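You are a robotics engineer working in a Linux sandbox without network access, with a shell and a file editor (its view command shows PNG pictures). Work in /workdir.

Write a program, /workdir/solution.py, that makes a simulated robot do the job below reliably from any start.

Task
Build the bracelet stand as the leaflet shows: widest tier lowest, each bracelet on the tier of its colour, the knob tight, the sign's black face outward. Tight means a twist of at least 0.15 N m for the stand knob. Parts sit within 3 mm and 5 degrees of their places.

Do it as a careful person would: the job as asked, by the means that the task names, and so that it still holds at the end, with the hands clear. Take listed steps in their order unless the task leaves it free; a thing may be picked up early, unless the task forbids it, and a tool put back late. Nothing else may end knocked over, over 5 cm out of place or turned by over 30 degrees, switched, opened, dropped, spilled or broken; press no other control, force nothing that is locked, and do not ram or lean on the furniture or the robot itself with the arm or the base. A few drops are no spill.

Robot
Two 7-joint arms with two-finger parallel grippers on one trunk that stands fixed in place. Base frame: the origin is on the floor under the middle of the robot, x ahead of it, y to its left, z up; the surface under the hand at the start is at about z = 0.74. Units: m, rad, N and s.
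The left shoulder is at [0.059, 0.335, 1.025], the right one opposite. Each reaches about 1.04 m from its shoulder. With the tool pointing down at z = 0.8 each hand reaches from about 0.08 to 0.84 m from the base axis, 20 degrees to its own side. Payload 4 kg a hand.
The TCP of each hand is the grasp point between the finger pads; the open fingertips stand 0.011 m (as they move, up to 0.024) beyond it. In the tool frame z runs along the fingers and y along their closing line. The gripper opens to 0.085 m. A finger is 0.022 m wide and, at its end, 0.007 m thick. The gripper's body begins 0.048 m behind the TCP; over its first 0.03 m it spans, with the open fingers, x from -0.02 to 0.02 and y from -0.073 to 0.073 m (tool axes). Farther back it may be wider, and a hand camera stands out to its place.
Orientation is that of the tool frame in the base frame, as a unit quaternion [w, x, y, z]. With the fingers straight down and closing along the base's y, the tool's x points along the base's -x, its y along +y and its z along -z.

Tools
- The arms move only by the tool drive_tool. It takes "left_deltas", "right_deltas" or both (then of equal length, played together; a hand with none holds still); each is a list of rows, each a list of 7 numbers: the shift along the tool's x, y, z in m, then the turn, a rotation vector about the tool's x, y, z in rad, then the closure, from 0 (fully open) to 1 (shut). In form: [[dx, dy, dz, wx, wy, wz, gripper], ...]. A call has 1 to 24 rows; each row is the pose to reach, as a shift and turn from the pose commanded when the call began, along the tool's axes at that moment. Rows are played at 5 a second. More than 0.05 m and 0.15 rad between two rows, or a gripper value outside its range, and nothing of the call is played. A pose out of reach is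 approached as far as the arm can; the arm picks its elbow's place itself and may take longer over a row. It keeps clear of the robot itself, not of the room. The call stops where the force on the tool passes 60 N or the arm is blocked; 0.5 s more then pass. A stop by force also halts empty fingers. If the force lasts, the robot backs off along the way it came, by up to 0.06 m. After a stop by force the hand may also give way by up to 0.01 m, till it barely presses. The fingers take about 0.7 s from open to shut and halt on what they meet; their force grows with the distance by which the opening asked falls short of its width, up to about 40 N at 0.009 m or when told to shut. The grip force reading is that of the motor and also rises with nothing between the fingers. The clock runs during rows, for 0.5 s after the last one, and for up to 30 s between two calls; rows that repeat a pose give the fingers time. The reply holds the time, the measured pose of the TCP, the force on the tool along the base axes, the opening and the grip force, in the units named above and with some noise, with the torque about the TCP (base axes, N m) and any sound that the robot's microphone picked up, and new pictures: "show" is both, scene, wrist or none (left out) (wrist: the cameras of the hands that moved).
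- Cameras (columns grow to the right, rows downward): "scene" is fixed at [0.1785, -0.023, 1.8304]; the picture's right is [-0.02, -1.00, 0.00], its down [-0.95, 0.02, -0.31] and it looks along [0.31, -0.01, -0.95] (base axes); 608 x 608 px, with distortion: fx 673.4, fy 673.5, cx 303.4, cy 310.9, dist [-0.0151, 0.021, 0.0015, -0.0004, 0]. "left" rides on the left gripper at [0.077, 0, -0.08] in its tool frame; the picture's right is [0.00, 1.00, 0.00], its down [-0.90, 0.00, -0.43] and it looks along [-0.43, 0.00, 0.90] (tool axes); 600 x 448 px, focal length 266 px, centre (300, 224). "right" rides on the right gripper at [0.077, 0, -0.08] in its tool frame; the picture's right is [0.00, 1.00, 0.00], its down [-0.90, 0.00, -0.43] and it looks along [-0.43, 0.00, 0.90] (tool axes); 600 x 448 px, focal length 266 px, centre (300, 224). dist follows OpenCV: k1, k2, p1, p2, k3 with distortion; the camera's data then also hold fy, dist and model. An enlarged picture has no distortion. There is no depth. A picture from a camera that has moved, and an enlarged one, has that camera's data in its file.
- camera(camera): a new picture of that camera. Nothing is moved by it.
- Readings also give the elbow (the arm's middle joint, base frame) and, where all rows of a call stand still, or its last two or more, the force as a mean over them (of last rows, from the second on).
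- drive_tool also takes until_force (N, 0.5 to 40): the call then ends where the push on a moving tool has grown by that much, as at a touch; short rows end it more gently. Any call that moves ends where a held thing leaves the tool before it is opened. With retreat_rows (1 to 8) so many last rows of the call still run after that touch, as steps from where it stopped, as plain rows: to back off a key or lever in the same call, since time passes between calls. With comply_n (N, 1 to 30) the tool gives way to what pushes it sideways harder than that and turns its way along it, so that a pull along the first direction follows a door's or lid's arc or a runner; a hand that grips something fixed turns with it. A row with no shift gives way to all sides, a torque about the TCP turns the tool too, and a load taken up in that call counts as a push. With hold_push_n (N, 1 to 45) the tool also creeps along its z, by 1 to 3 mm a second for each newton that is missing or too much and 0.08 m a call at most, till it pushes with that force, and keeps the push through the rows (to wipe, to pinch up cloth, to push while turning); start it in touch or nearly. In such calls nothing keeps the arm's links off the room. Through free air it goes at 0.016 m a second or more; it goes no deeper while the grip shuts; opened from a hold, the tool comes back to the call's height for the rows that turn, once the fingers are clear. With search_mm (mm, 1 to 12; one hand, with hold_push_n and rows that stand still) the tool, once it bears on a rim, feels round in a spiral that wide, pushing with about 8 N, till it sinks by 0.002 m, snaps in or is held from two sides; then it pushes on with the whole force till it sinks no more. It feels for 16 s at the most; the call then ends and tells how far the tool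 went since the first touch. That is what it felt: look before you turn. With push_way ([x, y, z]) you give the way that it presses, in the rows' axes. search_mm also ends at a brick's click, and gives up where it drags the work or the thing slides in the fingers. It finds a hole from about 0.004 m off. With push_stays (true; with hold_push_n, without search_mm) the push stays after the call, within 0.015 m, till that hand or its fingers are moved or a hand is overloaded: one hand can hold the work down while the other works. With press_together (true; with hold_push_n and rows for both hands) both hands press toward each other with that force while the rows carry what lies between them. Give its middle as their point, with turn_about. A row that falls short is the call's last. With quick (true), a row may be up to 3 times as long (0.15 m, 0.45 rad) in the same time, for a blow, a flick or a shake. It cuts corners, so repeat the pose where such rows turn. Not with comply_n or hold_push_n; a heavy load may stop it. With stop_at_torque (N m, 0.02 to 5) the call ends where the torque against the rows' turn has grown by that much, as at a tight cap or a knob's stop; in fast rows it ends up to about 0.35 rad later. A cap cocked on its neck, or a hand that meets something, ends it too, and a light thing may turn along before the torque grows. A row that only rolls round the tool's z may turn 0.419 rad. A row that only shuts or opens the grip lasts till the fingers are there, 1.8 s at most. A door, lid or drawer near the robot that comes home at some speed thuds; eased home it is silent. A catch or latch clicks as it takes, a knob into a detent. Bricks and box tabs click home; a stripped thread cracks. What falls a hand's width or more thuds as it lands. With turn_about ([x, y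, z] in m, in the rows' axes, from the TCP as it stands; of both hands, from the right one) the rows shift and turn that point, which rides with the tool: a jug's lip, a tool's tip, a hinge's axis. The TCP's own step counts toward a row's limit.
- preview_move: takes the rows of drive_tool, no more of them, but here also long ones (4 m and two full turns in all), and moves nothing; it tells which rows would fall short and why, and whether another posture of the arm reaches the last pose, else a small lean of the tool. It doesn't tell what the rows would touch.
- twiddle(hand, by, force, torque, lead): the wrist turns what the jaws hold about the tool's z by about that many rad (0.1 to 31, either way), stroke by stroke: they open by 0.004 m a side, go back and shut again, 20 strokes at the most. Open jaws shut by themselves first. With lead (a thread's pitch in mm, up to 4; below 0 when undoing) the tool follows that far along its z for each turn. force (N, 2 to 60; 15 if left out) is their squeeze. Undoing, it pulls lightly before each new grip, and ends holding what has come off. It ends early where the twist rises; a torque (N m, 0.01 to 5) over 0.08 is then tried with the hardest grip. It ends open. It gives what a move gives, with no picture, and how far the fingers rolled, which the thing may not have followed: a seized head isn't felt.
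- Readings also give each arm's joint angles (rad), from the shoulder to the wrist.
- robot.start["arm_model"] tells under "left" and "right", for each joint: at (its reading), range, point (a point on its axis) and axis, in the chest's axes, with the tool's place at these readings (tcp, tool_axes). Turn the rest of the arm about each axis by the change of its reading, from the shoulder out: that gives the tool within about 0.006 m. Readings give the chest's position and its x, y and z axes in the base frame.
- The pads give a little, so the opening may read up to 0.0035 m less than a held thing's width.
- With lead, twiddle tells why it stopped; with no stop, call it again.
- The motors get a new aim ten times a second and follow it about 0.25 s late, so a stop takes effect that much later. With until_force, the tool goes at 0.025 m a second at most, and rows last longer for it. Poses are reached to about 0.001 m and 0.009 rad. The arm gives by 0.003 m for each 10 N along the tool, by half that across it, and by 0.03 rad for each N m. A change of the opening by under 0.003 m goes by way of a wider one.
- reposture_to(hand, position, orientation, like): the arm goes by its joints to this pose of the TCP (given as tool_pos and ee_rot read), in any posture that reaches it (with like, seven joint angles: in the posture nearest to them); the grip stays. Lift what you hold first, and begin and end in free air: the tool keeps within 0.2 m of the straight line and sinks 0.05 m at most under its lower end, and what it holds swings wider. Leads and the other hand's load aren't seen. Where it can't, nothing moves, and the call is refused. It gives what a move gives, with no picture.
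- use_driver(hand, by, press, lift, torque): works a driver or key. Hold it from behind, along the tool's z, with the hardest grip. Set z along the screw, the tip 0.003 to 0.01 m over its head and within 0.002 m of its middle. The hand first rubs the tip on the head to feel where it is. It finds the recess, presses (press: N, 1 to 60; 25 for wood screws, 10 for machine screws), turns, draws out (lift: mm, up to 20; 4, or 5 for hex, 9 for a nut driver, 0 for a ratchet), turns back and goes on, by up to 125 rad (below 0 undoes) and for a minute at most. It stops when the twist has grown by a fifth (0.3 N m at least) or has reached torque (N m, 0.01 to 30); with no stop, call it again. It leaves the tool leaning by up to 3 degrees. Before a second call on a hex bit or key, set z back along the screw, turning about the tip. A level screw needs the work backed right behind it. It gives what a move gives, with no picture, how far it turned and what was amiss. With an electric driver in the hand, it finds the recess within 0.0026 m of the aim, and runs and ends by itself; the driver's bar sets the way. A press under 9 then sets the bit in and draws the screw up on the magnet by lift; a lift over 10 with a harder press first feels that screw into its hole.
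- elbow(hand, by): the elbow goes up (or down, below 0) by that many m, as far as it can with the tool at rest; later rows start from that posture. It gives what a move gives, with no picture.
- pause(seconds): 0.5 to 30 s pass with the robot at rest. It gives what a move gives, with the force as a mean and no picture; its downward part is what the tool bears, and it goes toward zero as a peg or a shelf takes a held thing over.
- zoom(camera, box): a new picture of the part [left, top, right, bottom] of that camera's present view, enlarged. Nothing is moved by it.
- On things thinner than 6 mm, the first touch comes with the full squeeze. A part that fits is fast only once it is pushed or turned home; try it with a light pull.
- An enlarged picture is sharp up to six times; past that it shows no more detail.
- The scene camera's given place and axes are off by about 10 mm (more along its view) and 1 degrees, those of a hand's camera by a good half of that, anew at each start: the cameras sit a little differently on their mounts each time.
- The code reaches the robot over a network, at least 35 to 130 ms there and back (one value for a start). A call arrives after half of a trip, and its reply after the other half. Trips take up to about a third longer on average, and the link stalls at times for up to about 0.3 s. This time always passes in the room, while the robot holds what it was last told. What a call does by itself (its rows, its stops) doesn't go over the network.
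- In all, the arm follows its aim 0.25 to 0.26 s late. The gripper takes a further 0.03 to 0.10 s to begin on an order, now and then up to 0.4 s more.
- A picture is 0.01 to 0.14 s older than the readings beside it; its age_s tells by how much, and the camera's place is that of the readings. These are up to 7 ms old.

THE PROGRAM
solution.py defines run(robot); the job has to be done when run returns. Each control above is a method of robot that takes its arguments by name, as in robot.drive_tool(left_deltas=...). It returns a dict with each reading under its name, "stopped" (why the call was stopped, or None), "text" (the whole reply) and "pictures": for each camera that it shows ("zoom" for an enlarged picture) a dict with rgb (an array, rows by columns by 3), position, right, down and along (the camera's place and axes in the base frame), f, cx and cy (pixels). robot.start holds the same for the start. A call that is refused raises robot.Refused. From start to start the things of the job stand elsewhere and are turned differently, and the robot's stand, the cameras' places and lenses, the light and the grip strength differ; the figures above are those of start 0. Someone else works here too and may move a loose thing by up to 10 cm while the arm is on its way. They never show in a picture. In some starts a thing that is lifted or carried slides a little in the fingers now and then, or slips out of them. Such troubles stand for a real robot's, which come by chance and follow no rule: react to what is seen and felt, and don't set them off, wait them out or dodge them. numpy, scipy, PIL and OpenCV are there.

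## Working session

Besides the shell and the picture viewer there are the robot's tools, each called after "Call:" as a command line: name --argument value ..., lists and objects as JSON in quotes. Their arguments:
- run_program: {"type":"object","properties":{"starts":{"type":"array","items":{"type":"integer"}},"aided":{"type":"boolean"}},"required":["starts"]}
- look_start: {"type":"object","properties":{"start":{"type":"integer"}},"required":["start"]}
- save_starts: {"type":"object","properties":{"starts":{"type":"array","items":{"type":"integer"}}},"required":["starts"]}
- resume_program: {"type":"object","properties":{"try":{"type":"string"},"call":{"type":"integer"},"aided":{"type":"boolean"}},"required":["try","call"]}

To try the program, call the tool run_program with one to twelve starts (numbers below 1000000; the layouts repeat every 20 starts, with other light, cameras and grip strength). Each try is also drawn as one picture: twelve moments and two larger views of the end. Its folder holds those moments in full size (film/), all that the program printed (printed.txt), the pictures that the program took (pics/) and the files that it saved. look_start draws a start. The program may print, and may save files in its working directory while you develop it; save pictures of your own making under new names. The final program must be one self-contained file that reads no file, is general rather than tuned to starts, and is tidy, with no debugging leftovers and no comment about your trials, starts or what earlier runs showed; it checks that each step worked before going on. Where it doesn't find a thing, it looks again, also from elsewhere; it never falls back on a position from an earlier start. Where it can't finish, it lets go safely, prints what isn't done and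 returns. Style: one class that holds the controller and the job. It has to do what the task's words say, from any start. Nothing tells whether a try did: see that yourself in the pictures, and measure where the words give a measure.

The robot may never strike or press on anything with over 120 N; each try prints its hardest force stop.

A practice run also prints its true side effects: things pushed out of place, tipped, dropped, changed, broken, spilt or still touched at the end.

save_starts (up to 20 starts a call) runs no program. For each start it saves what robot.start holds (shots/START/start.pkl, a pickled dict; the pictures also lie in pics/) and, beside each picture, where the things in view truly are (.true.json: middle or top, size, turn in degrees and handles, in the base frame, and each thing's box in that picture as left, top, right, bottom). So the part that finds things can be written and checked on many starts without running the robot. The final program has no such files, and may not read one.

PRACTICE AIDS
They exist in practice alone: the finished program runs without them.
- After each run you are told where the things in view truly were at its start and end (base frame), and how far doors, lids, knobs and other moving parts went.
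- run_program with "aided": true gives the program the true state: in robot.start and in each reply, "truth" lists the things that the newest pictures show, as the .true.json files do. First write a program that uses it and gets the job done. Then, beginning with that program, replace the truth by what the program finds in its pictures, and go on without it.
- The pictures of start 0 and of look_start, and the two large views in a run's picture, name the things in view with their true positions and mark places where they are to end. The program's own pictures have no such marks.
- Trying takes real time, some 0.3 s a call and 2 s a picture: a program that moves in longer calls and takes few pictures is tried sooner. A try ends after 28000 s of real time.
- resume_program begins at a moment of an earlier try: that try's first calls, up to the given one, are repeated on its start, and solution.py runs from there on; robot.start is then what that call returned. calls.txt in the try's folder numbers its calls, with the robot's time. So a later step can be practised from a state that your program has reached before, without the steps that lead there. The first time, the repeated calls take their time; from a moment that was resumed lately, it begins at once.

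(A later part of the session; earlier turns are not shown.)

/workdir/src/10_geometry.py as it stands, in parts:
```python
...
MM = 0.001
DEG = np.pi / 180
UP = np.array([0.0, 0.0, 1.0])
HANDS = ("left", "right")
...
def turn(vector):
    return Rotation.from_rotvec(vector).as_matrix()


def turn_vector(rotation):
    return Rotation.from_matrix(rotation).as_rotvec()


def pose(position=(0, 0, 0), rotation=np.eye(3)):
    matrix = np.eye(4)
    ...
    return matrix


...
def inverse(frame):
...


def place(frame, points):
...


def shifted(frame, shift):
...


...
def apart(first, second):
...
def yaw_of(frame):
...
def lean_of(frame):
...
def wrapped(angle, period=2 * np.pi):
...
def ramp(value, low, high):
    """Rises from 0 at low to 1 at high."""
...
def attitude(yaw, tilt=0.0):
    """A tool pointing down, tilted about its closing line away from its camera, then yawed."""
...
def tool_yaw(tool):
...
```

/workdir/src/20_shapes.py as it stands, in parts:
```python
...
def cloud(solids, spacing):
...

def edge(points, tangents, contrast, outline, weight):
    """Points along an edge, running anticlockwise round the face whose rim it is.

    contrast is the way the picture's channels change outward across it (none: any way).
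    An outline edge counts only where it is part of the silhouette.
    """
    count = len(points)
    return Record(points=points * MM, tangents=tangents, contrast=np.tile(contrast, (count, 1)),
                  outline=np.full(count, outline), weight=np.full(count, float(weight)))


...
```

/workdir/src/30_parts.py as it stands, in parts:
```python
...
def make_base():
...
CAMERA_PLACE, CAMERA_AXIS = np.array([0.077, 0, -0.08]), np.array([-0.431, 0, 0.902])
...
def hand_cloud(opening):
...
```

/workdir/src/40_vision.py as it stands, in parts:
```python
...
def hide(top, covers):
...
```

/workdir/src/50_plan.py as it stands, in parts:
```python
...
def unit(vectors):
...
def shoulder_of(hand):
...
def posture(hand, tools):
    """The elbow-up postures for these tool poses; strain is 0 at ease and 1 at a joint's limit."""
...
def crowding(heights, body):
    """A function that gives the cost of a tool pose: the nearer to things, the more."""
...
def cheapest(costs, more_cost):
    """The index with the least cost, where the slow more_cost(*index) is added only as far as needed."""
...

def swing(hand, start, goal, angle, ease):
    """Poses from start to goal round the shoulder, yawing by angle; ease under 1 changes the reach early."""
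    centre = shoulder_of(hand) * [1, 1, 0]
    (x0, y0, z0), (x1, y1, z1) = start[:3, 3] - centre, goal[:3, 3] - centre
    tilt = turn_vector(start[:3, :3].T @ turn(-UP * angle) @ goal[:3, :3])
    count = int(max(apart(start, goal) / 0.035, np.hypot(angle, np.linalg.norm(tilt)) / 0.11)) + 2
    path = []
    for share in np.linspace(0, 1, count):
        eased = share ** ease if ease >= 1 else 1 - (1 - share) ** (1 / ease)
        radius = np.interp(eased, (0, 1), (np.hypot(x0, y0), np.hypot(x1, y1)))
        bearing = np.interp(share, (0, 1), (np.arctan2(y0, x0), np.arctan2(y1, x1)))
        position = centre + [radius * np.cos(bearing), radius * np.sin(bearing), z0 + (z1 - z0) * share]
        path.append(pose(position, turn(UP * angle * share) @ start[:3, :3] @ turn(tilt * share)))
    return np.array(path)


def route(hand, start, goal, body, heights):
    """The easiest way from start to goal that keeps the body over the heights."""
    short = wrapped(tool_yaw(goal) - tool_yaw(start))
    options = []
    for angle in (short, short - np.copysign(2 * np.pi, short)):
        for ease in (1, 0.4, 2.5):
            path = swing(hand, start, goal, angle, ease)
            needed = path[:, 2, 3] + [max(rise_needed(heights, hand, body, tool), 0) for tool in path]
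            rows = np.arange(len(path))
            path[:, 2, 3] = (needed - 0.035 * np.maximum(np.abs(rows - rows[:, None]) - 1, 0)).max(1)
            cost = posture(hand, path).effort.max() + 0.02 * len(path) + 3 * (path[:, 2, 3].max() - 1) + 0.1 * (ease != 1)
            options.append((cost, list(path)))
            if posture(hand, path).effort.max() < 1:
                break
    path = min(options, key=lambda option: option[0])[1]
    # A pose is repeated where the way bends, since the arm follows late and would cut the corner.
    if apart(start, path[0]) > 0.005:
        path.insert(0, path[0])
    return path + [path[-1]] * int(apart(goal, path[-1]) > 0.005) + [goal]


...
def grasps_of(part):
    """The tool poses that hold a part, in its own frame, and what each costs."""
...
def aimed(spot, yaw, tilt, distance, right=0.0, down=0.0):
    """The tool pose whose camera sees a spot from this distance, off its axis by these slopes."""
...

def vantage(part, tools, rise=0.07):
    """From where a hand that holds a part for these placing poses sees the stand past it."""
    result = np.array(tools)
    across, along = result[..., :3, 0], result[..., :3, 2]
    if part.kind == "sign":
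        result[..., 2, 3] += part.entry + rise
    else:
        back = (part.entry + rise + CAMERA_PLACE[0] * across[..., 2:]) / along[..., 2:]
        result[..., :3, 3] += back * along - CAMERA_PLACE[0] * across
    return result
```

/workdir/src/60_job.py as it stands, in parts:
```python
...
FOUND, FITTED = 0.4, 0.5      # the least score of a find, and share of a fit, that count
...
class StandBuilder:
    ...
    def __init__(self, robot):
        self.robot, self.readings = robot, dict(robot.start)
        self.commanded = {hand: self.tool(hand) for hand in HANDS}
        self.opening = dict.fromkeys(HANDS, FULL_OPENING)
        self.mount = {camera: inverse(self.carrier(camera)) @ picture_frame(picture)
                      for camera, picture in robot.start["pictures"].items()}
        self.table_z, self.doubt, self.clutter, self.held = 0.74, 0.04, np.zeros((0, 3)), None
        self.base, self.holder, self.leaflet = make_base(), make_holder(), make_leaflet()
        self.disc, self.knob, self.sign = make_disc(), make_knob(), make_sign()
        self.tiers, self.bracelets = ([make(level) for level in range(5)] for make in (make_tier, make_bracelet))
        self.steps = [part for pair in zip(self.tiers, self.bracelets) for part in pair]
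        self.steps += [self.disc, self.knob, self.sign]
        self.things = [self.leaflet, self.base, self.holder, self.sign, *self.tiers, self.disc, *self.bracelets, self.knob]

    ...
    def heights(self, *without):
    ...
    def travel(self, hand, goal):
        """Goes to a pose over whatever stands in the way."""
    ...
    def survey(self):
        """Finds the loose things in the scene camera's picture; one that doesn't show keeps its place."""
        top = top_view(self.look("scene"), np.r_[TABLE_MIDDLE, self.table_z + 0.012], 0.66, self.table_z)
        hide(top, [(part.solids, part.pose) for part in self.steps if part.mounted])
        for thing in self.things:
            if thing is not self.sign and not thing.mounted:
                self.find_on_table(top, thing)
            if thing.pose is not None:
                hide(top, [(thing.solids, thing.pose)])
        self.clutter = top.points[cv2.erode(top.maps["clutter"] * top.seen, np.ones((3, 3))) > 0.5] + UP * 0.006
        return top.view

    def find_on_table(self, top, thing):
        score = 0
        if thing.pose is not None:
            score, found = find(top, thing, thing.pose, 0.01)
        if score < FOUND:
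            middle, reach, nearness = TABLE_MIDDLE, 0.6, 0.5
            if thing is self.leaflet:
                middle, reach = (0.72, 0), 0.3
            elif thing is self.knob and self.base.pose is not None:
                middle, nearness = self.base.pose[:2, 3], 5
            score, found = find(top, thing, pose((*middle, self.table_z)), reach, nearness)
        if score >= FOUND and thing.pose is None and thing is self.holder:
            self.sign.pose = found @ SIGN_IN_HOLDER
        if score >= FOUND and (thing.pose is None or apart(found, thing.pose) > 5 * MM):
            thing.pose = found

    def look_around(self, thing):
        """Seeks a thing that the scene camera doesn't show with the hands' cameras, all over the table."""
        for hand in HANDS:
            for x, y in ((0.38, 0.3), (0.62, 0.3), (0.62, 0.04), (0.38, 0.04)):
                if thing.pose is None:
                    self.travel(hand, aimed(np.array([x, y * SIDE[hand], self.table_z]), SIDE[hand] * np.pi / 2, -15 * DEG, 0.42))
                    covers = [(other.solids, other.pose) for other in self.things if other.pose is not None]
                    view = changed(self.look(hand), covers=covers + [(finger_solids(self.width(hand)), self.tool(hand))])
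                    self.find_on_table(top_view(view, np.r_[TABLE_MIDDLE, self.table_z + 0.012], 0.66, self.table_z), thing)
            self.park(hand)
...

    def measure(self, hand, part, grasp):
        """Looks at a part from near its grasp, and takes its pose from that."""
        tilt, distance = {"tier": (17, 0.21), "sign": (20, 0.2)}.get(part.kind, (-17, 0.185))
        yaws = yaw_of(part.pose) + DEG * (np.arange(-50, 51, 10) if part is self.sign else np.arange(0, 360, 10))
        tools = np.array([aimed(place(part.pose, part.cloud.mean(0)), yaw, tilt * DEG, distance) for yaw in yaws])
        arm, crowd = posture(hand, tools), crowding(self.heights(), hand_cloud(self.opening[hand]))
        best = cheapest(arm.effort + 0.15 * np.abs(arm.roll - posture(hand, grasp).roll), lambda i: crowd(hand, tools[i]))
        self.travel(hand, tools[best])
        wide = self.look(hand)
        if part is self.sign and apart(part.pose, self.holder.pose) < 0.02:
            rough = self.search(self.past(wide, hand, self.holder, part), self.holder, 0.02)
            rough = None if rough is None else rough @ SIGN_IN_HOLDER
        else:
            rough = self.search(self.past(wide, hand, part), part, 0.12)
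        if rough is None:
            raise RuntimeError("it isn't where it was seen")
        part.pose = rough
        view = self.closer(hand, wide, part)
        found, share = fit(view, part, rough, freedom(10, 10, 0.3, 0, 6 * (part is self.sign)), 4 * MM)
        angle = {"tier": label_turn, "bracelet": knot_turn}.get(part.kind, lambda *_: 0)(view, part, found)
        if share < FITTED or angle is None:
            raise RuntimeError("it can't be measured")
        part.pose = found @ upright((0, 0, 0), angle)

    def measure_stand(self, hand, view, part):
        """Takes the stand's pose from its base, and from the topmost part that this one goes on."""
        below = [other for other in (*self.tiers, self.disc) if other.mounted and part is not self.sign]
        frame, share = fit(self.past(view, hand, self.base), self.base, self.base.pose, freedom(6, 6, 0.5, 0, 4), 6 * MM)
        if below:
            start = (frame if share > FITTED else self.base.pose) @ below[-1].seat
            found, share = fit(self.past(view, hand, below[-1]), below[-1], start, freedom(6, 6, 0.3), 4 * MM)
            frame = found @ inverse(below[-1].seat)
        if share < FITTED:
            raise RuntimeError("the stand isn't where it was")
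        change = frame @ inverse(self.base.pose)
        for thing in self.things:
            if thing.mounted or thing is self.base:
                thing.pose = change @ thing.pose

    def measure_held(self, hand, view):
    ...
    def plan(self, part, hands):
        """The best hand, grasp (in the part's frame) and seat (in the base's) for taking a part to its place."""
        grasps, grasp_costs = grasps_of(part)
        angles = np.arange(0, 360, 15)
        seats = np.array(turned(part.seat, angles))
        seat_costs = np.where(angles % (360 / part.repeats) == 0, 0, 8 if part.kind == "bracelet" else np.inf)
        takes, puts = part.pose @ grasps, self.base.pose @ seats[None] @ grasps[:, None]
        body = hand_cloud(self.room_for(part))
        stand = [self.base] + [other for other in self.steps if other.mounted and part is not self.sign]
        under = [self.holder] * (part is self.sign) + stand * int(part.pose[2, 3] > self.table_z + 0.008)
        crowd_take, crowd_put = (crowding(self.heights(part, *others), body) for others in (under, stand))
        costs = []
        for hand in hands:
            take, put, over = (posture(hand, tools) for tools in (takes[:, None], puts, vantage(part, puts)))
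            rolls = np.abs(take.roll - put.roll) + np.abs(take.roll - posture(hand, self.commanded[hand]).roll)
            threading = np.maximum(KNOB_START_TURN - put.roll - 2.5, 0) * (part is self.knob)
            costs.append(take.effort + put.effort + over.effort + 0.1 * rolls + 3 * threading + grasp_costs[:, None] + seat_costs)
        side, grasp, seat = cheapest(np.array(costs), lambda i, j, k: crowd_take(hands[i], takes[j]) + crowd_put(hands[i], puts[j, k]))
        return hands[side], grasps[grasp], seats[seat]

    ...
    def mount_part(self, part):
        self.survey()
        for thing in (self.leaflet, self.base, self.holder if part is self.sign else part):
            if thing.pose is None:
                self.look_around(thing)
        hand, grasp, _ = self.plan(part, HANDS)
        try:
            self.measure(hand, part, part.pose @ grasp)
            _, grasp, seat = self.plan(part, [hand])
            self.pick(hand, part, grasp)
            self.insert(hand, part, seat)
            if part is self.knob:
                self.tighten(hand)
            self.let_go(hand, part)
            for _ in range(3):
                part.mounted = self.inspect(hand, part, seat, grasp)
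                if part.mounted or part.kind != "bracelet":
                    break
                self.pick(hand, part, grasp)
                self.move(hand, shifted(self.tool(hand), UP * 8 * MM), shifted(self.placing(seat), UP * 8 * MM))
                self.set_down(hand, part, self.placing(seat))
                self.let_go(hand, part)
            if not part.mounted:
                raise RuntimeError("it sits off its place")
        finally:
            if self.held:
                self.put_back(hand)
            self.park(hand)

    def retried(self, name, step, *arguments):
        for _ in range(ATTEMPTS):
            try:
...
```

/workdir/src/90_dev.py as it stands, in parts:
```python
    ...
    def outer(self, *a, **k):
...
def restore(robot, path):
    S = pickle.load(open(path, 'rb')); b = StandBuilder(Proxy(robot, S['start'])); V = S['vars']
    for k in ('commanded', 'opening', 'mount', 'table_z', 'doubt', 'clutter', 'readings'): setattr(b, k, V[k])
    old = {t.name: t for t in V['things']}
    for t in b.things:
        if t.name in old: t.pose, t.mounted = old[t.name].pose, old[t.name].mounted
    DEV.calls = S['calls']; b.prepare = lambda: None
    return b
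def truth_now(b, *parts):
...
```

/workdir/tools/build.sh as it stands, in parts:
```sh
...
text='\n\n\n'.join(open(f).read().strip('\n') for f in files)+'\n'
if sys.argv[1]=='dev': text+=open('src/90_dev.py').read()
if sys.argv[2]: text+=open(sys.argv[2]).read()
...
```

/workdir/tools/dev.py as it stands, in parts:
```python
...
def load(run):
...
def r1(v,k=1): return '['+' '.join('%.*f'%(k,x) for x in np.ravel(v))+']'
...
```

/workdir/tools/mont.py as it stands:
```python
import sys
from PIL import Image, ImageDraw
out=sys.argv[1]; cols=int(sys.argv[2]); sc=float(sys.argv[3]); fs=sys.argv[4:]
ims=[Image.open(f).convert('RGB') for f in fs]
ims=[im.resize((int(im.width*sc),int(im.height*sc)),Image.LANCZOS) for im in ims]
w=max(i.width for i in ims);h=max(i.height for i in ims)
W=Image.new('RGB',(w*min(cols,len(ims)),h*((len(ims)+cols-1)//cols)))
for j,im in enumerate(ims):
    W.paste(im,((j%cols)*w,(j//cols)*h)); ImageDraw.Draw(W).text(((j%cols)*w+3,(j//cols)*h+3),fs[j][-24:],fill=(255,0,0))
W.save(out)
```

View /workdir/runs/012_start2/film.png

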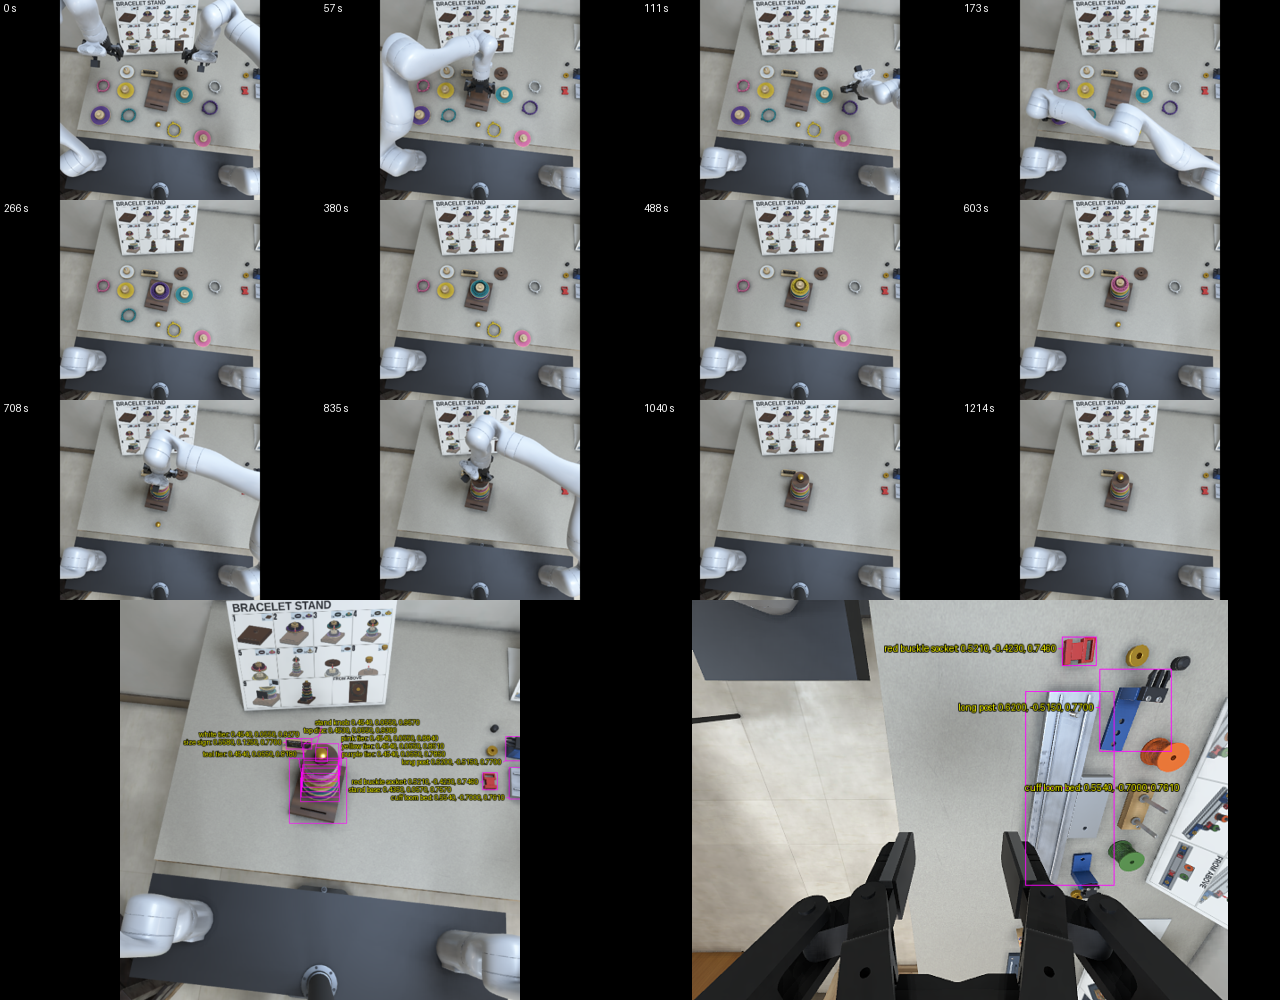

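```bash
cd /workdir && awk '$1>=381 && $1<=434' runs/012_start2/dev.txt | cut -c1-200; echo; awk '$1>=139 && $1<=166' runs/012_start3/dev.txt | cut -c1-200
```

```text
 381  781.5 ==== begin knob cpu 188 real 996
 383  782.5 survey off: [] clutter 4552
 383  782.5 plan knob: right yaw 10 lean 0 seat -45
 388  797.2    fit knob pic 388 share 0.81 moved [-0.0 0.2 -0.0] err[-0.0 0.2 -0.2] yaw-5.0 tilt 0/0
 388  797.2 measure knob err[-0.0 0.2 -0.2] yaw-5.0 tilt 0/0
 388  797.2 plan knob: right yaw 10 lean 0 seat -45
 391  802.4    fit knob pic 391 share 0.56 moved [-0.0 -0.2 -0.0] err[-0.1 0.0 -0.2] yaw-5.0 tilt 0/0
 392  803.7 settle left [0.0 0.3 0.4] 0.16 deg
 393  805.5 lower False right [272.5 44.2 768.2] w47.3 F[-0.6 -0.1 0.5]
 394  806.7 grip right [272.5 44.3 768.6] w27.6 F[0.2 -0.7 0.6] gf 25
 398  812.5    fit knob pic 398 share 0.76 moved [0.8 -0.7 -1.1] err[1.3 -0.8 -0.9] yaw-4.9 tilt 1/0
 398  812.5 measure_held local [-0.3 -0.0 29.9] lean 0.8
 398  812.5    fit base pic 398 share 0.93 moved [-0.5 0.1 0.0] err[0.3 0.6 -0.6] yaw-0.2 tilt 0/0
 398  812.5    fit top disc pic 398 share 0.60 moved [-0.2 -0.6 -0.0] err[-0.1 -0.0 -0.6] yaw-4.2 tilt 0/0
 400  816.2 lower False right [453.1 55.6 991.9] w27.6 F[0.2 0.5 -0.4]
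 400  816.2 settle left [-0.2 0.2 1.1] 0.17 deg
 401  817.8 lower True right [453.4 55.7 986.1] w27.6 F[1.0 0.7 0.2]
 401  817.8 set_down False off [0.1 0.3 9.8]
 402  835.2    drive_tool says: the right tool went since the first touch: [0.0001, 0.0005, -0.0014]
 404  839.8 lower True right [454.1 57.1 981.6] w27.6 F[1.0 -0.8 1.0]
 404  839.8 start_thread True off [0.8 1.7 5.3]
 405  840.9 grip right [453.2 57.1 981.8] w39.6 F[-0.7 0.1 -0.9] gf 0
 406  841.9 settle left [0.4 0.0 -0.1] 0.13 deg
 407  904.8    twiddle says: fingers rolled: 15.882 | strokes: 6
 408  976.9    twiddle says: fingers rolled: 15.882 | strokes: 6
 409 1015.0    twiddle says: fingers rolled: 4.712 | strokes: 4 | stopped: the twist at the wrist rose to the torque asked for
 410 1016.0 grip right [453.2 54.8 979.2] w27.7 F[0.1 0.8 1.0] gf 15
 416 1026.0 grip right [453.2 55.0 979.2] w48.3 F[-0.5 -0.1 -0.4] gf 0
 420 1028.0    fit knob pic 420 share 0.68 moved [-0.0 0.0 0.8] err[-0.1 0.0 0.2] yaw+2.8 tilt 0/0
 420 1028.0 inspect == knob True seen [-0.0 0.0 0.8] [-0.0 -0.0 45.0] TRUE off seat [0.1 0.1 0.0] yaw -3 tilt 0; base [454 55]
 422 1039.0 ==== begin sign cpu 199 real 1571
 424 1040.2 survey off: [] clutter 4609
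 424 1040.2 plan sign: left yaw 90 lean 60 seat 0
 430 1059.8    fit sign pic 430 share 0.80 moved [-0.1 1.0 -0.0] err[-0.1 0.0 -0.3] yaw+0.3 tilt 0/0
 430 1059.8 measure sign err[-0.1 0.0 -0.3] yaw+0.3 tilt 0/0
 430 1059.8 plan sign: left yaw 90 lean 60 seat 0
 431 1065.8    drive_tool says: left hand out of reach, approached as far as the arm can: row 17 (row 17: joint 6, 7 at its end (1 is at the shoulder); short by 0.003 m and 0.14 rad)
 432 1066.6    drive_tool says: left hand out of reach, approached as far as the arm can: row 1 (row 1: joint 6, 7 at its end (1 is at the shoulder); short by 0.002 m and 0.105 rad)
 432 1066.6 !! move the left hand fell short (None)
 433 1067.4    drive_tool says: left hand out of reach, approached as far as the arm can: row 1 (row 1: joint 6, 7 at its end (1 is at the shoulder); short by 0.022 m and 0.0 rad)
 434 1082.9 ==== begin sign cpu 210 real 1616

 139  288.2 ==== begin teal bracelet cpu 72 real 368
 141  289.3 survey off: [('base', 44)] clutter 2396
 141  289.3 plan teal bracelet: right yaw 0 lean 0 seat 0
 146  301.1    fit teal bracelet pic 146 share 0.80 moved [-1.2 0.1 -0.0] err[1.0 0.2 -0.3] yaw-3.0 tilt 0/0
 146  301.1 measure teal bracelet err[1.0 0.2 -0.3] yaw+1.0 tilt 0/0
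 146  301.1 plan teal bracelet: right yaw 4 lean 0 seat 0
 149  306.3    fit teal bracelet pic 149 share 0.84 moved [-0.6 -0.3 -0.0] err[0.4 -0.1 -0.4] yaw+1.0 tilt 0/0
 152  309.8 settle left [0.1 -0.5 0.0] 0.37 deg
 153  311.6 lower False right [344.6 -44.9 755.9] w84.6 F[0.6 -0.3 0.2]
 154  312.8 grip right [344.7 -44.9 756.1] w75.2 F[0.6 -0.5 0.0] gf 44
 159  320.0    fit teal bracelet pic 159 share 0.82 moved [0.1 0.3 -1.9] err[0.4 -0.8 -2.1] yaw+0.8 tilt 0/0
 159  320.0 measure_held local [0.1 0.1 18.3] lean 0.2
 159  320.0    fit base pic 159 share 0.70 moved [3.9 4.3 -0.0] err[-39.0 -8.8 -0.9] yaw-90.2 tilt 0/0
 159  320.0    fit teal tier pic 159 share 0.04 moved [0.0 -0.2 -0.0] err[-39.1 -8.9 -0.9] yaw-0.2 tilt 0/0
 159  320.0 !! measure_stand the stand isn't where it was
 162  329.1 lower True right [344.7 -44.4 756.5] w75.2 F[-0.1 -0.4 0.2]
 163  330.1 grip right [344.8 -44.4 756.4] w85.2 F[-0.2 0.0 -0.3] gf 0
 166  337.8 ==== begin teal bracelet cpu 81 real 435
```

```bash
cd /workdir && cat > /tmp/a.py <<'E'
exec(open('/workdir/tools/dev.py').read())
D=load('012_start2')
for e in D['log']:
    if 424<=e['n']<=434: print(e['n'],e['control'],r1(e['reply'].get('left_joint angles',[]),2),r1(e['reply'].get('left_tool_pos',[]),3))
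S=pickle.load(open('/workdir/runs/012_start2/state_422.pkl','rb'))
for j in S['start']['arm_model']['left']['joints'] if 'joints' in S['start']['arm_model']['left'] else S['start']['arm_model']['left']: print(j)
D=load('012_start3')
print(D['files'][141])
E
python3 /tmp/a.py
```

```text
424 camera [] []
425 drive_tool [-0.58 0.50 -0.61 1.48 0.25 1.41 -0.28] [0.473 0.412 0.993]
426 drive_tool [0.02 0.42 -0.21 1.81 -0.24 0.68 -2.19] [0.530 0.172 0.927]
427 drive_tool [0.10 0.53 -0.18 1.92 -0.27 0.43 -2.28] [0.530 0.157 0.860]
428 pause [0.10 0.53 -0.18 1.92 -0.27 0.43 -2.28] [0.530 0.157 0.861]
429 camera [] []
430 zoom [] []
431 drive_tool [0.74 1.35 1.59 1.22 -1.34 2.05 -3.06] [0.543 0.160 0.847]
432 drive_tool [0.74 1.35 1.59 1.23 -1.34 2.05 -3.06] [0.542 0.161 0.847]
433 drive_tool [0.73 1.30 1.57 1.23 -1.30 2.05 -3.06] [0.540 0.162 0.868]
434 reposture_to [-1.57 0.20 -1.06 1.57 0.17 1.48 2.06] [0.330 0.550 1.100]
at
range
point
axis
slides
tcp
tool_axes
/workdir/runs/012_start3/pics/171_scene.png
```

```bash
cd /workdir && cat > /tmp/a.py <<'E'
exec(open('/workdir/tools/dev.py').read())
D=load('012_start2')
def tool(e,h):
    w,x,y,z=e['reply'][h+'_ee_rot']; return pose(e['reply'][h+'_tool_pos'],Rotation.from_quat([x,y,z,w]).as_matrix())
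L={e['n']:e for e in D['log']}
S=pickle.load(open('/workdir/runs/012_start2/state_422.pkl','rb'))
A=S['start']['arm_model']['left']; print(np.round(A['range'],2))
a,b=tool(L[428],'left'),tool(L[432],'left')
sign=S['vars']['sign']; g,c=grasps_of(sign)
print(np.degrees(tool_yaw(a)),np.degrees(tool_yaw(b)))
for k,gg in enumerate(g):
    T=sign.pose@gg
    print(k,[ (h,r1([posture(h,T).effort,posture(h,T).roll],2)) for h in HANDS])
goal=shifted(sign.pose@g[8],UP*.045)
short=wrapped(tool_yaw(goal)-tool_yaw(a))
for ang in (short,short-np.copysign(2*np.pi,short)):
    p=swing('left',a,goal,ang,1); P=posture('left',p); print(np.degrees(ang)); print(r1(P.roll,2)); print(r1(P.effort,1))
E
python3 /tmp/a.py
```

```text
[[-3.05  3.05]
 [-2.2   2.2 ]
 [-3.05  3.05]
 [ 0.03  2.53]
 [-3.05  3.05]
 [-2.04  2.04]
 [-3.05  3.05]]
-50.111123415977445 24.70311830006038
0 [('left', '[0.81 2.55]'), ('right', '[0.01 1.96]')]
1 [('left', '[0.73 2.52]'), ('right', '[0.03 2.19]')]
2 [('left', '[1.79 2.47]'), ('right', '[0.30 2.37]')]
3 [('left', '[23.35 2.39]'), ('right', '[0.69 2.51]')]
4 [('left', '[25.73 2.23]'), ('right', '[1.11 2.62]')]
5 [('left', '[0.04 -2.20]'), ('right', '[42.46 -2.37]')]
6 [('left', '[0.19 -2.31]'), ('right', '[46.16 -2.35]')]
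7 [('left', '[0.39 -2.41]'), ('right', '[49.92 -2.33]')]
8 [('left', '[0.62 -2.49]'), ('right', '[53.68 -2.31]')]
9 [('left', '[0.85 -2.56]'), ('right', '[57.38 -2.28]')]
140.11112341597743
[2.87 3.07 -3.07 -2.96 -2.87 -2.79 -2.73 -2.68 -2.63 -2.58 -2.53 -2.49 -2.44 -2.40 -2.35 -2.31 -2.27 -2.23 -2.20 -2.18 -2.17 -2.17 -2.18 -2.21 -2.25 -2.32 -2.41]
[22.4 23.8 23.8 23.0 22.4 2.0 1.6 1.4 1.1 0.9 0.8 0.6 0.5 0.4 0.3 0.2 0.1 0.1 0.0 0.0 0.0 0.0 0.0 0.0 0.1 0.2 0.4]
-219.88887658402254
[2.87 2.71 2.58 2.48 2.39 2.31 2.23 2.16 2.10 2.03 1.98 1.92 1.87 1.82 1.78 1.74 1.71 1.69 1.67 1.66 1.66 1.67 1.70 1.74 1.81 1.91 2.04 2.21 2.41 2.64 2.88 3.12 -2.95 -2.78 -2.65 -2.56 -2.49 -2.44 -2.41]
[22.4 1.5 0.9 0.6 0.3 0.2 0.1 0.0 0.0 0.0 0.0 0.0 0.0 0.0 0.0 0.0 0.0 0.0 0.0 0.0 0.0 0.0 0.0 0.1 0.4 1.1 22.4 24.3 27.3 29.9 26.0 24.2 23.0 1.9 1.2 0.8 0.6 0.5 0.4]
```

```bash
cd /workdir && python3 tools/mont.py /tmp/m.png 2 1 runs/012_start3/pics/171_scene.png runs/012_start3/pics/000_scene.png 2>&1 | tail -1; ls runs/012_start3/pics | head -80 | tr '\n' ' '
```

```text
000_left.json 000_left.png 000_right.json 000_right.png 000_scene.json 000_scene.png 007_scene.json 007_scene.png 012_left.json 012_left.png 016_left.json 016_left.png 020_left.json 020_left.png 024_left.json 024_left.png 028_left.json 028_left.png 032_left.json 032_left.png 036_left.json 036_left.png 041_scene.json 041_scene.png 045_right.json 045_right.png 049_right.json 049_right.png 053_right.json 053_right.png 057_right.json 057_right.png 061_right.json 061_right.png 065_right.json 065_right.png 069_right.json 069_right.png 074_scene.json 074_scene.png 077_scene.json 077_scene.png 081_left.json 081_left.png 082_zoom.json 082_zoom.png 085_left.json 085_left.png 093_left.json 093_left.png 103_left.json 103_left.png 108_scene.json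 108_scene.png 113_right.json 113_right.png 114_zoom.json 114_zoom.png 117_right.json 117_right.png 125_right.json 125_right.png 134_right.json 134_right.png 135_zoom.json 135_zoom.png 140_scene.json 140_scene.png 143_right.json 143_right.png 144_zoom.json 144_zoom.png 148_right.json 148_right.png 155_right.json 155_right.png 166_right.json 166_right.png 171_scene.json 171_scene.png 
```

```bash
cd /workdir && cat > /tmp/a.py <<'E'
exec(open('/workdir/tools/dev.py').read())
D=load('012_start2')
def tool(e,h):
    w,x,y,z=e['reply'][h+'_ee_rot']; return pose(e['reply'][h+'_tool_pos'],Rotation.from_quat([x,y,z,w]).as_matrix())
L={e['n']:e for e in D['log']}
S=pickle.load(open('/workdir/runs/012_start2/state_422.pkl','rb'))
for h in HANDS:
    A=S['start']['arm_model'][h]; print(np.round(A['at'],2)); print(np.round(np.c_[A['point'],A['axis']],3))
for n in (425,426,427,431,432,433):
    e=L[n]; T=tool(e,'left'); print(n,len(e['args']['left_deltas']),r1(e['args']['left_deltas'][-1],2),np.degrees(tool_yaw(T)),180-np.degrees(lean_of(T)),e['reply']['left_elbow'],posture('left',T).elbow.round(3),posture('left',T).roll)
print(L[431]['reply']['text'])
E
python3 /tmp/a.py
```

```text
[ 2.38 -0.78  1.4   1.53  0.78  1.72  2.24]
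[[ 0.06   0.33  -0.128  0.     0.    -1.   ]
 [ 0.064  0.326  0.     0.69  -0.724  0.   ]
 [ 0.175  0.424  0.15   0.509  0.486  0.711]
 [ 0.278  0.524  0.304  0.624  0.36  -0.693]
 [ 0.402  0.36   0.34   0.615 -0.774  0.152]
 [ 0.467  0.278  0.356  0.783  0.622  0.   ]
 [ 0.467  0.278  0.188  0.    -0.    -1.   ]]
[ 0.17  0.62 -0.52  1.27  0.3   1.32  2.47]
[[ 0.06  -0.33  -0.128  0.     0.     1.   ]
 [ 0.061 -0.335  0.    -0.165  0.986  0.   ]
 [ 0.183 -0.321  0.171 -0.573 -0.096 -0.814]
 [ 0.3   -0.296  0.344 -0.54   0.791  0.288]
 [ 0.454 -0.165  0.295 -0.756 -0.606  0.246]
 [ 0.534 -0.1    0.269 -0.626  0.78  -0.   ]
 [ 0.534 -0.1    0.101 -0.001 -0.     1.   ]]
425 18 [0.14 -0.14 0.11 -0.15 -0.12 -1.81 0.00] -166.2916325355715 9.44686955851597 [0.2242, 0.4475, 1.3929] [0.225 0.45  1.395] 0.3208940365551205
426 18 [0.01 0.25 0.07 -0.48 -0.12 -1.86 0.00] -56.04237909278013 19.721155559944123 [0.2344, 0.3335, 1.4098] [0.25  0.396 1.395] 2.574222403508433
427 4 [0.01 -0.01 0.07 -0.04 -0.01 -0.10 0.00] -50.11112341597745 20.115169466002243 [0.273, 0.3169, 1.3889] [0.291 0.38  1.374] 2.8711925743748585
431 18 [-0.00 0.01 0.02 0.12 0.69 -1.54 0.82] 24.107983353817847 22.229670287348085 [0.3754, 0.0632, 1.1113] [0.398 0.333 1.276] -2.3672373944090976
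432 11 [-0.01 -0.01 0.01 0.67 0.50 -0.68 0.82] 24.70311830006038 22.227915933158215 [0.3725, 0.0626, 1.1086] [0.397 0.334 1.277] -2.3589621449023577
433 6 [0.10 -0.00 -0.23 0.00 -0.00 -0.00 0.82] 24.589070379542086 22.255930454790843 [0.3711, 0.0667, 1.132] [0.389 0.338 1.288] -2.3626021589641257
clock: 1065.8
left_tool_pos: [0.5435, 0.1598, 0.8467]
left_ee_rot: [-0.188, -0.205, 0.96, -0.043]
left_force: [-0.7, 0.1, -0.1]
left_ft_torque: [-0.01, -0.01, 0.01]
left_grip_width: 0.015
left_gripper_force: 0.1
left_joint angles: [0.738, 1.349, 1.588, 1.22, -1.342, 2.049, -3.061]
left_elbow: [0.3754, 0.0632, 1.1113]
left hand out of reach, approached as far as the arm can: row 17 (row 17: joint 6, 7 at its end (1 is at the shoulder); short by 0.003 m and 0.14 rad)
right_tool_pos: [0.3302, -0.5504, 1.1003]
right_ee_rot: [0.0, 0.707, 0.708, 0.001]
right_force: [0.2, 0.6, 0.7]
right_ft_torque: [0.04, 0.0, 0.02]
right_grip_width: 0.0483
right_gripper_force: 0.0
right_joint angles: [-1.564, 0.194, -1.054, 1.571, 0.168, 1.473, 2.075]
right_elbow: [0.0551, -0.407, 1.4371]
left joints allow a turn about the tool's z of: [6.283, 0.0]
chest position: [0.0, 0.0, 1.0247]
chest axes: [[1.0, 0.0, 0.0], [0.0, 1.0, 0.0], [0.0, 0.0, 1.0]]
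```

View /tmp/m.png

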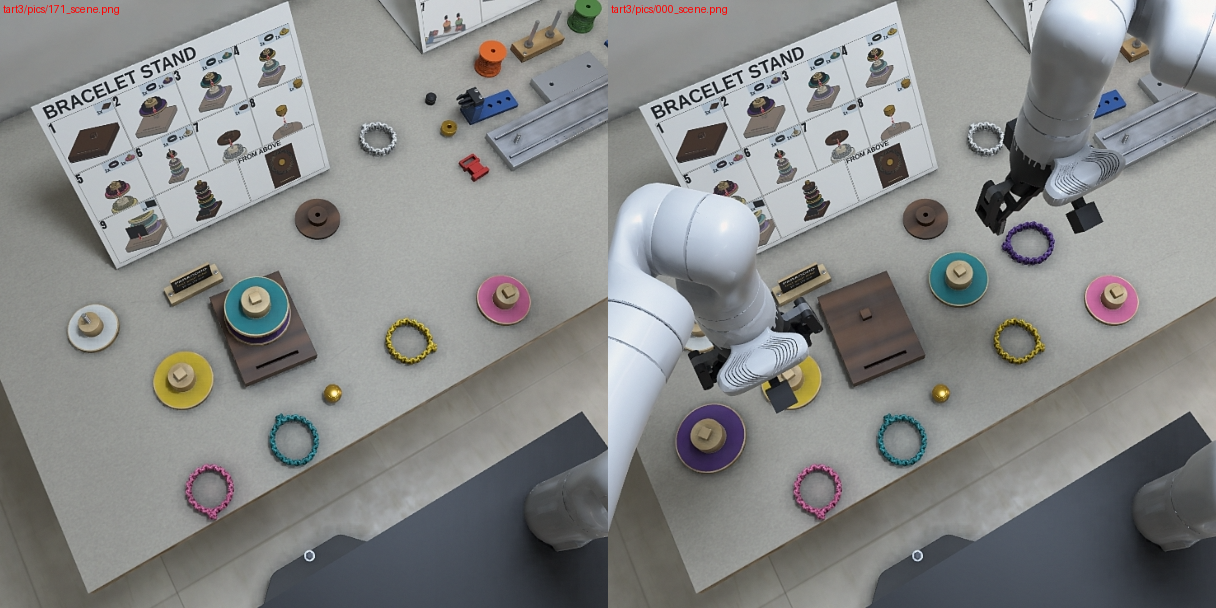

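```bash
cd /workdir && python3 - <<'E'
import re
def sub(f,a,b):
    s=open(f).read(); assert s.count(a)==1,(f,a,s.count(a)); open(f,'w').write(s.replace(a,b))
P='src/50_plan.py'
sub(P,'''def swing(hand, start, goal, angle, ease):
    """Poses from start to goal round the shoulder, yawing by angle; ease under 1 changes the reach early."""
    centre = shoulder_of(hand) * [1, 1, 0]
    (x0, y0, z0), (x1, y1, z1) = start[:3, 3] - centre, goal[:3, 3] - centre
    tilt = turn_vector(start[:3, :3].T @ turn(-UP * angle) @ goal[:3, :3])
    count = int(max(apart(start, goal) / 0.035, np.hypot(angle, np.linalg.norm(tilt)) / 0.11)) + 2
''','''def swing(hand, start, goal, angle, ease, leaning):
    """Poses from start to goal round the shoulder, yawing by angle.

    An ease under 1 changes the reach early. leaning is the share of the way in which the tool
    gives up its first tilt, and that in which it takes on its last.
    """
    centre = shoulder_of(hand) * [1, 1, 0]
    (x0, y0, z0), (x1, y1, z1) = start[:3, 3] - centre, goal[:3, 3] - centre
    first, last = (turn_vector(attitude(tool_yaw(tool)).T @ tool[:3, :3]) for tool in (start, goal))
    count = int(max(apart(start, goal) / 0.035, np.hypot(angle, np.linalg.norm(last - first)) / 0.11)) + 2
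''')
sub(P,'''        path.append(pose(position, turn(UP * angle * share) @ start[:3, :3] @ turn(tilt * share)))
''','''        tilt = first * ramp(share, leaning, 0) + last * ramp(share, 1 - leaning, 1)
        path.append(pose(position, attitude(tool_yaw(start) + angle * share) @ turn(tilt)))
''')
sub(P,'''        for ease in (1, 0.4, 2.5):
            path = swing(hand, start, goal, angle, ease)
''','''        for ease, leaning in ((1, 1), (0.4, 1), (2.5, 1), (1, 0.3), (0.4, 0.3), (2.5, 0.3)):
            path = swing(hand, start, goal, angle, ease, leaning)
''')
sub(P,'''def vantage(''','''def viewpoints(part):
    """Tool poses from which a part on the table can be measured, and what each costs."""
    tilts = {"tier": (17, 5), "sign": (20, 0, -20, -40)}.get(part.kind, (-17, -5))
    spot, near = place(part.pose, part.cloud.mean(0)), 0.21 if part.kind == "tier" else 0.19
    options = []
    for yaw in np.arange(0, 360, 15) * DEG:
        for rank, tilt in enumerate(tilts):
            for distance, cost in ((near, 0), (0.3, 1.5)):
                tool = aimed(spot, yaw, tilt * DEG, distance)
                facing = unit(place(inverse(part.pose) @ tool, CAMERA_PLACE))[0]
                options.append((tool, cost + (2 * ramp(facing, -0.3, 0.1) if part.kind == "sign" else rank)))
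    return tuple(np.array(column) for column in zip(*options))


def vantage(''')
J='src/60_job.py'
sub(J,'''    def measure(self, hand, part, grasp):
        """Looks at a part from near its grasp, and takes its pose from that."""
        tilt, distance = {"tier": (17, 0.21), "sign": (20, 0.2)}.get(part.kind, (-17, 0.185))
        yaws = yaw_of(part.pose) + DEG * (np.arange(-50, 51, 10) if part is self.sign else np.arange(0, 360, 10))
        tools = np.array([aimed(place(part.pose, part.cloud.mean(0)), yaw, tilt * DEG, distance) for yaw in yaws])
        arm, crowd = posture(hand, tools), crowding(self.heights(), hand_cloud(self.opening[hand]))
        best = cheapest(arm.effort + 0.15 * np.abs(arm.roll - posture(hand, grasp).roll), lambda i: crowd(hand, tools[i]))
        self.travel(hand, tools[best])
''','''    def viewpoint(self, hand, part, grasp):
        """A tool pose near this grasp with a clear view of the part; other ones come up after failures."""
        tools, costs = viewpoints(part)
        arm = posture(hand, tools)
        costs += arm.effort + 0.2 * np.abs(arm.roll - posture(hand, grasp).roll)
        costs += self.failures[hand] * self.chance.random(len(costs))
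        sight = CAMERA_PLACE + np.outer(np.arange(0, 0.13, 0.005), CAMERA_AXIS)
        crowd = crowding(self.heights(), np.vstack([hand_cloud(self.opening[hand]), sight]))
        return tools[cheapest(costs, lambda i: crowd(hand, tools[i]))]

    def measure(self, hand, part, grasp):
        """Looks at a part from near its grasp, and takes its pose from that."""
        self.travel(hand, self.viewpoint(hand, part, grasp))
''')
sub(J,'''        self.base, self.holder, self.leaflet = make_base()''','''        self.failures, self.chance = dict.fromkeys(HANDS, 0), np.random.default_rng(0)
        self.base, self.holder, self.leaflet = make_base()''')
sub(J,'''+ 3 * threading + grasp_costs[:, None] + seat_costs)''','''+ 3 * threading
                         + grasp_costs[:, None] + seat_costs + self.failures[hand])''')
sub(J,'''        hide(top, [(part.solids, part.pose) for part in self.steps if part.mounted])
        for thing in self.things:
            if thing is not self.sign and not thing.mounted:
                self.find_on_table(top, thing)
            if thing.pose is not None:
                hide(top, [(thing.solids, thing.pose)])
''','''        for thing in self.things:
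            if thing is not self.sign and not thing.mounted:
                self.find_on_table(top, thing)
            hide(top, [(shown.solids, shown.pose) for shown in (self.stand() if thing is self.base else [thing])
                       if shown.pose is not None])
''')
sub(J,'''        if score >= FOUND and (thing.pose is None or apart(found, thing.pose) > 5 * MM):
            thing.pose = found
''','''        if score >= FOUND and (thing.pose is None or apart(found, thing.pose) > 5 * MM):
            self.relocate(thing, found)

    def stand(self):
        return [self.base] + [part for part in self.steps if part.mounted]

    def relocate(self, thing, frame):
        """Gives a thing its pose; what is mounted goes along with the base."""
        for part in self.stand()[1:] if thing is self.base else []:
            part.pose = frame @ inverse(thing.pose) @ part.pose
        thing.pose = frame
''')
sub(J,'''        change = frame @ inverse(self.base.pose)
        for thing in self.things:
            if thing.mounted or thing is self.base:
                thing.pose = change @ thing.pose
''','''        self.relocate(self.base, frame)
''')
sub(J,'''        stand = [self.base] + [other for other in self.steps if other.mounted and part is not self.sign]
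''','''        stand = [self.base] if part is self.sign else self.stand()
''')
sub(J,'''                raise RuntimeError("it sits off its place")
        finally:
''','''                raise RuntimeError("it sits off its place")
            self.base.dots = masked(self.base.dots, place(seat, part.dots.points))
            self.failures = dict.fromkeys(HANDS, 0)
        except RuntimeError:
            self.failures[hand] += 1
            raise
        finally:
''')
sub('src/20_shapes.py','''def edge(points''','''def masked(dots, points):
    """The dots, with points of no particular look that may cover them."""
    return Record(points=np.vstack([dots.points, points]), materials=dots.materials,
                  labels=np.r_[dots.labels, np.full(len(points), len(dots.materials))])


def edge(points''')
sub('src/90_dev.py',"t.pose, t.mounted = old[t.name].pose, old[t.name].mounted","t.pose, t.mounted = old[t.name].pose, old[t.name].mounted\n    for t in b.steps:\n        if t.mounted: b.base.dots = masked(b.base.dots, place(t.seat, t.dots.points))")
E
ls shots/0 shots/0/pics; python3 -c "
import json;d=json.load(open('/workdir/shots/0/pics/000_scene.true.json'));print(str(d)[:600])" 2>&1 | head; cat /tmp/t2.py | head -30
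```

```text
shots/0:
pics
start.pkl

shots/0/pics:
000_left.json
000_left.png
000_left.true.json
000_right.json
000_right.png
000_right.true.json
000_scene.json
000_scene.png
000_scene.true.json
{'time_s': 0.0, 'things': [{'name': 'stand base', 'centre': [0.456, -0.063, 0.757], 'size': [0.124, 0.162, 0.034], 'yaw': -90.0, 'tilt': 0, 'foot_top_z': [0.74, 0.774], 'box': [296, 302, 372, 399]}, {'name': 'purple tier', 'centre': [0.427, 0.258, 0.761], 'size': [0.107, 0.107, 0.043], 'yaw': -149.0, 'tilt': 0, 'foot_top_z': [0.74, 0.783], 'box': [109, 337, 174, 402]}, {'name': 'purple sample bracelet', 'centre': [0.59, -0.344, 0.749], 'size': [0.093, 0.084, 0.022], 'yaw': 104.0, 'tilt': 0, 'foot_top_z': [0.738, 0.76], 'box': [473, 259, 511, 298]}, {'name': 'teal tier', 'centre': [0.523, -0.19
exec(open('/workdir/tools/dev.py').read())
t0=time.time()
parts=[make_leaflet(),make_base(),make_holder()]+[make_tier(i) for i in range(5)]+[make_disc()]+[make_bracelet(i) for i in range(5)]+[make_knob()]
print(time.time()-t0,[len(p.cloud) for p in parts],len(hand_cloud(0.08)))
ims=[]
for i in range(20):
    s=pickle.load(open(f'shots/{i}/start.pkl','rb')); p=s['pictures']['scene']; T={t['name']:t for t in json.load(open(f'shots/{i}/pics/000_scene.true.json'))['things']}
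    v=make_view(p,picture_frame(p)); o=[]; t0=time.time(); items=[]
    top=top_view(v,np.array([0.55,-0.03,0.752]),0.66,0.74)
    for q in parts:
        c,r,n=pose([0.5,-0.03,0.74]),0.55,0.5
        if q.kind=='leaflet': c,r=pose([0.72,0,0.74]),0.3
        if q.kind=='knob': c,n=B,5
        sc,P=find(top,q,c,r,n)
        if q.kind=='base': B=P
        if sc>0.2: hide(top,[(q.solids,P)]+([(sign_solids(4),P)] if q.kind=='holder' else [])); items.append((q,P,(255,0,0)))
        if TN(q) in T:
            tp=truepose(q,T[TN(q)]); e=apart(tp,P)*1e3; o.append('%2d%s'%(sc*100,' ' if e<50 else '!')+('%d'%np.degrees(wrapped(yaw_of(tp)-yaw_of(P))) if q.kind in('base','holder','leaflet') else ''))
        else: o.append('%2d-'%(sc*100))
    print(i,' '.join('%5s'%x for x in o),round(time.time()-t0,1),flush=True)
    ims.append(label(cv2.resize(overlay(v,items),None,fx=0.65,fy=0.65,interpolation=cv2.INTER_AREA),str(i)))
sheet('/tmp/a.png',ims,5)
```

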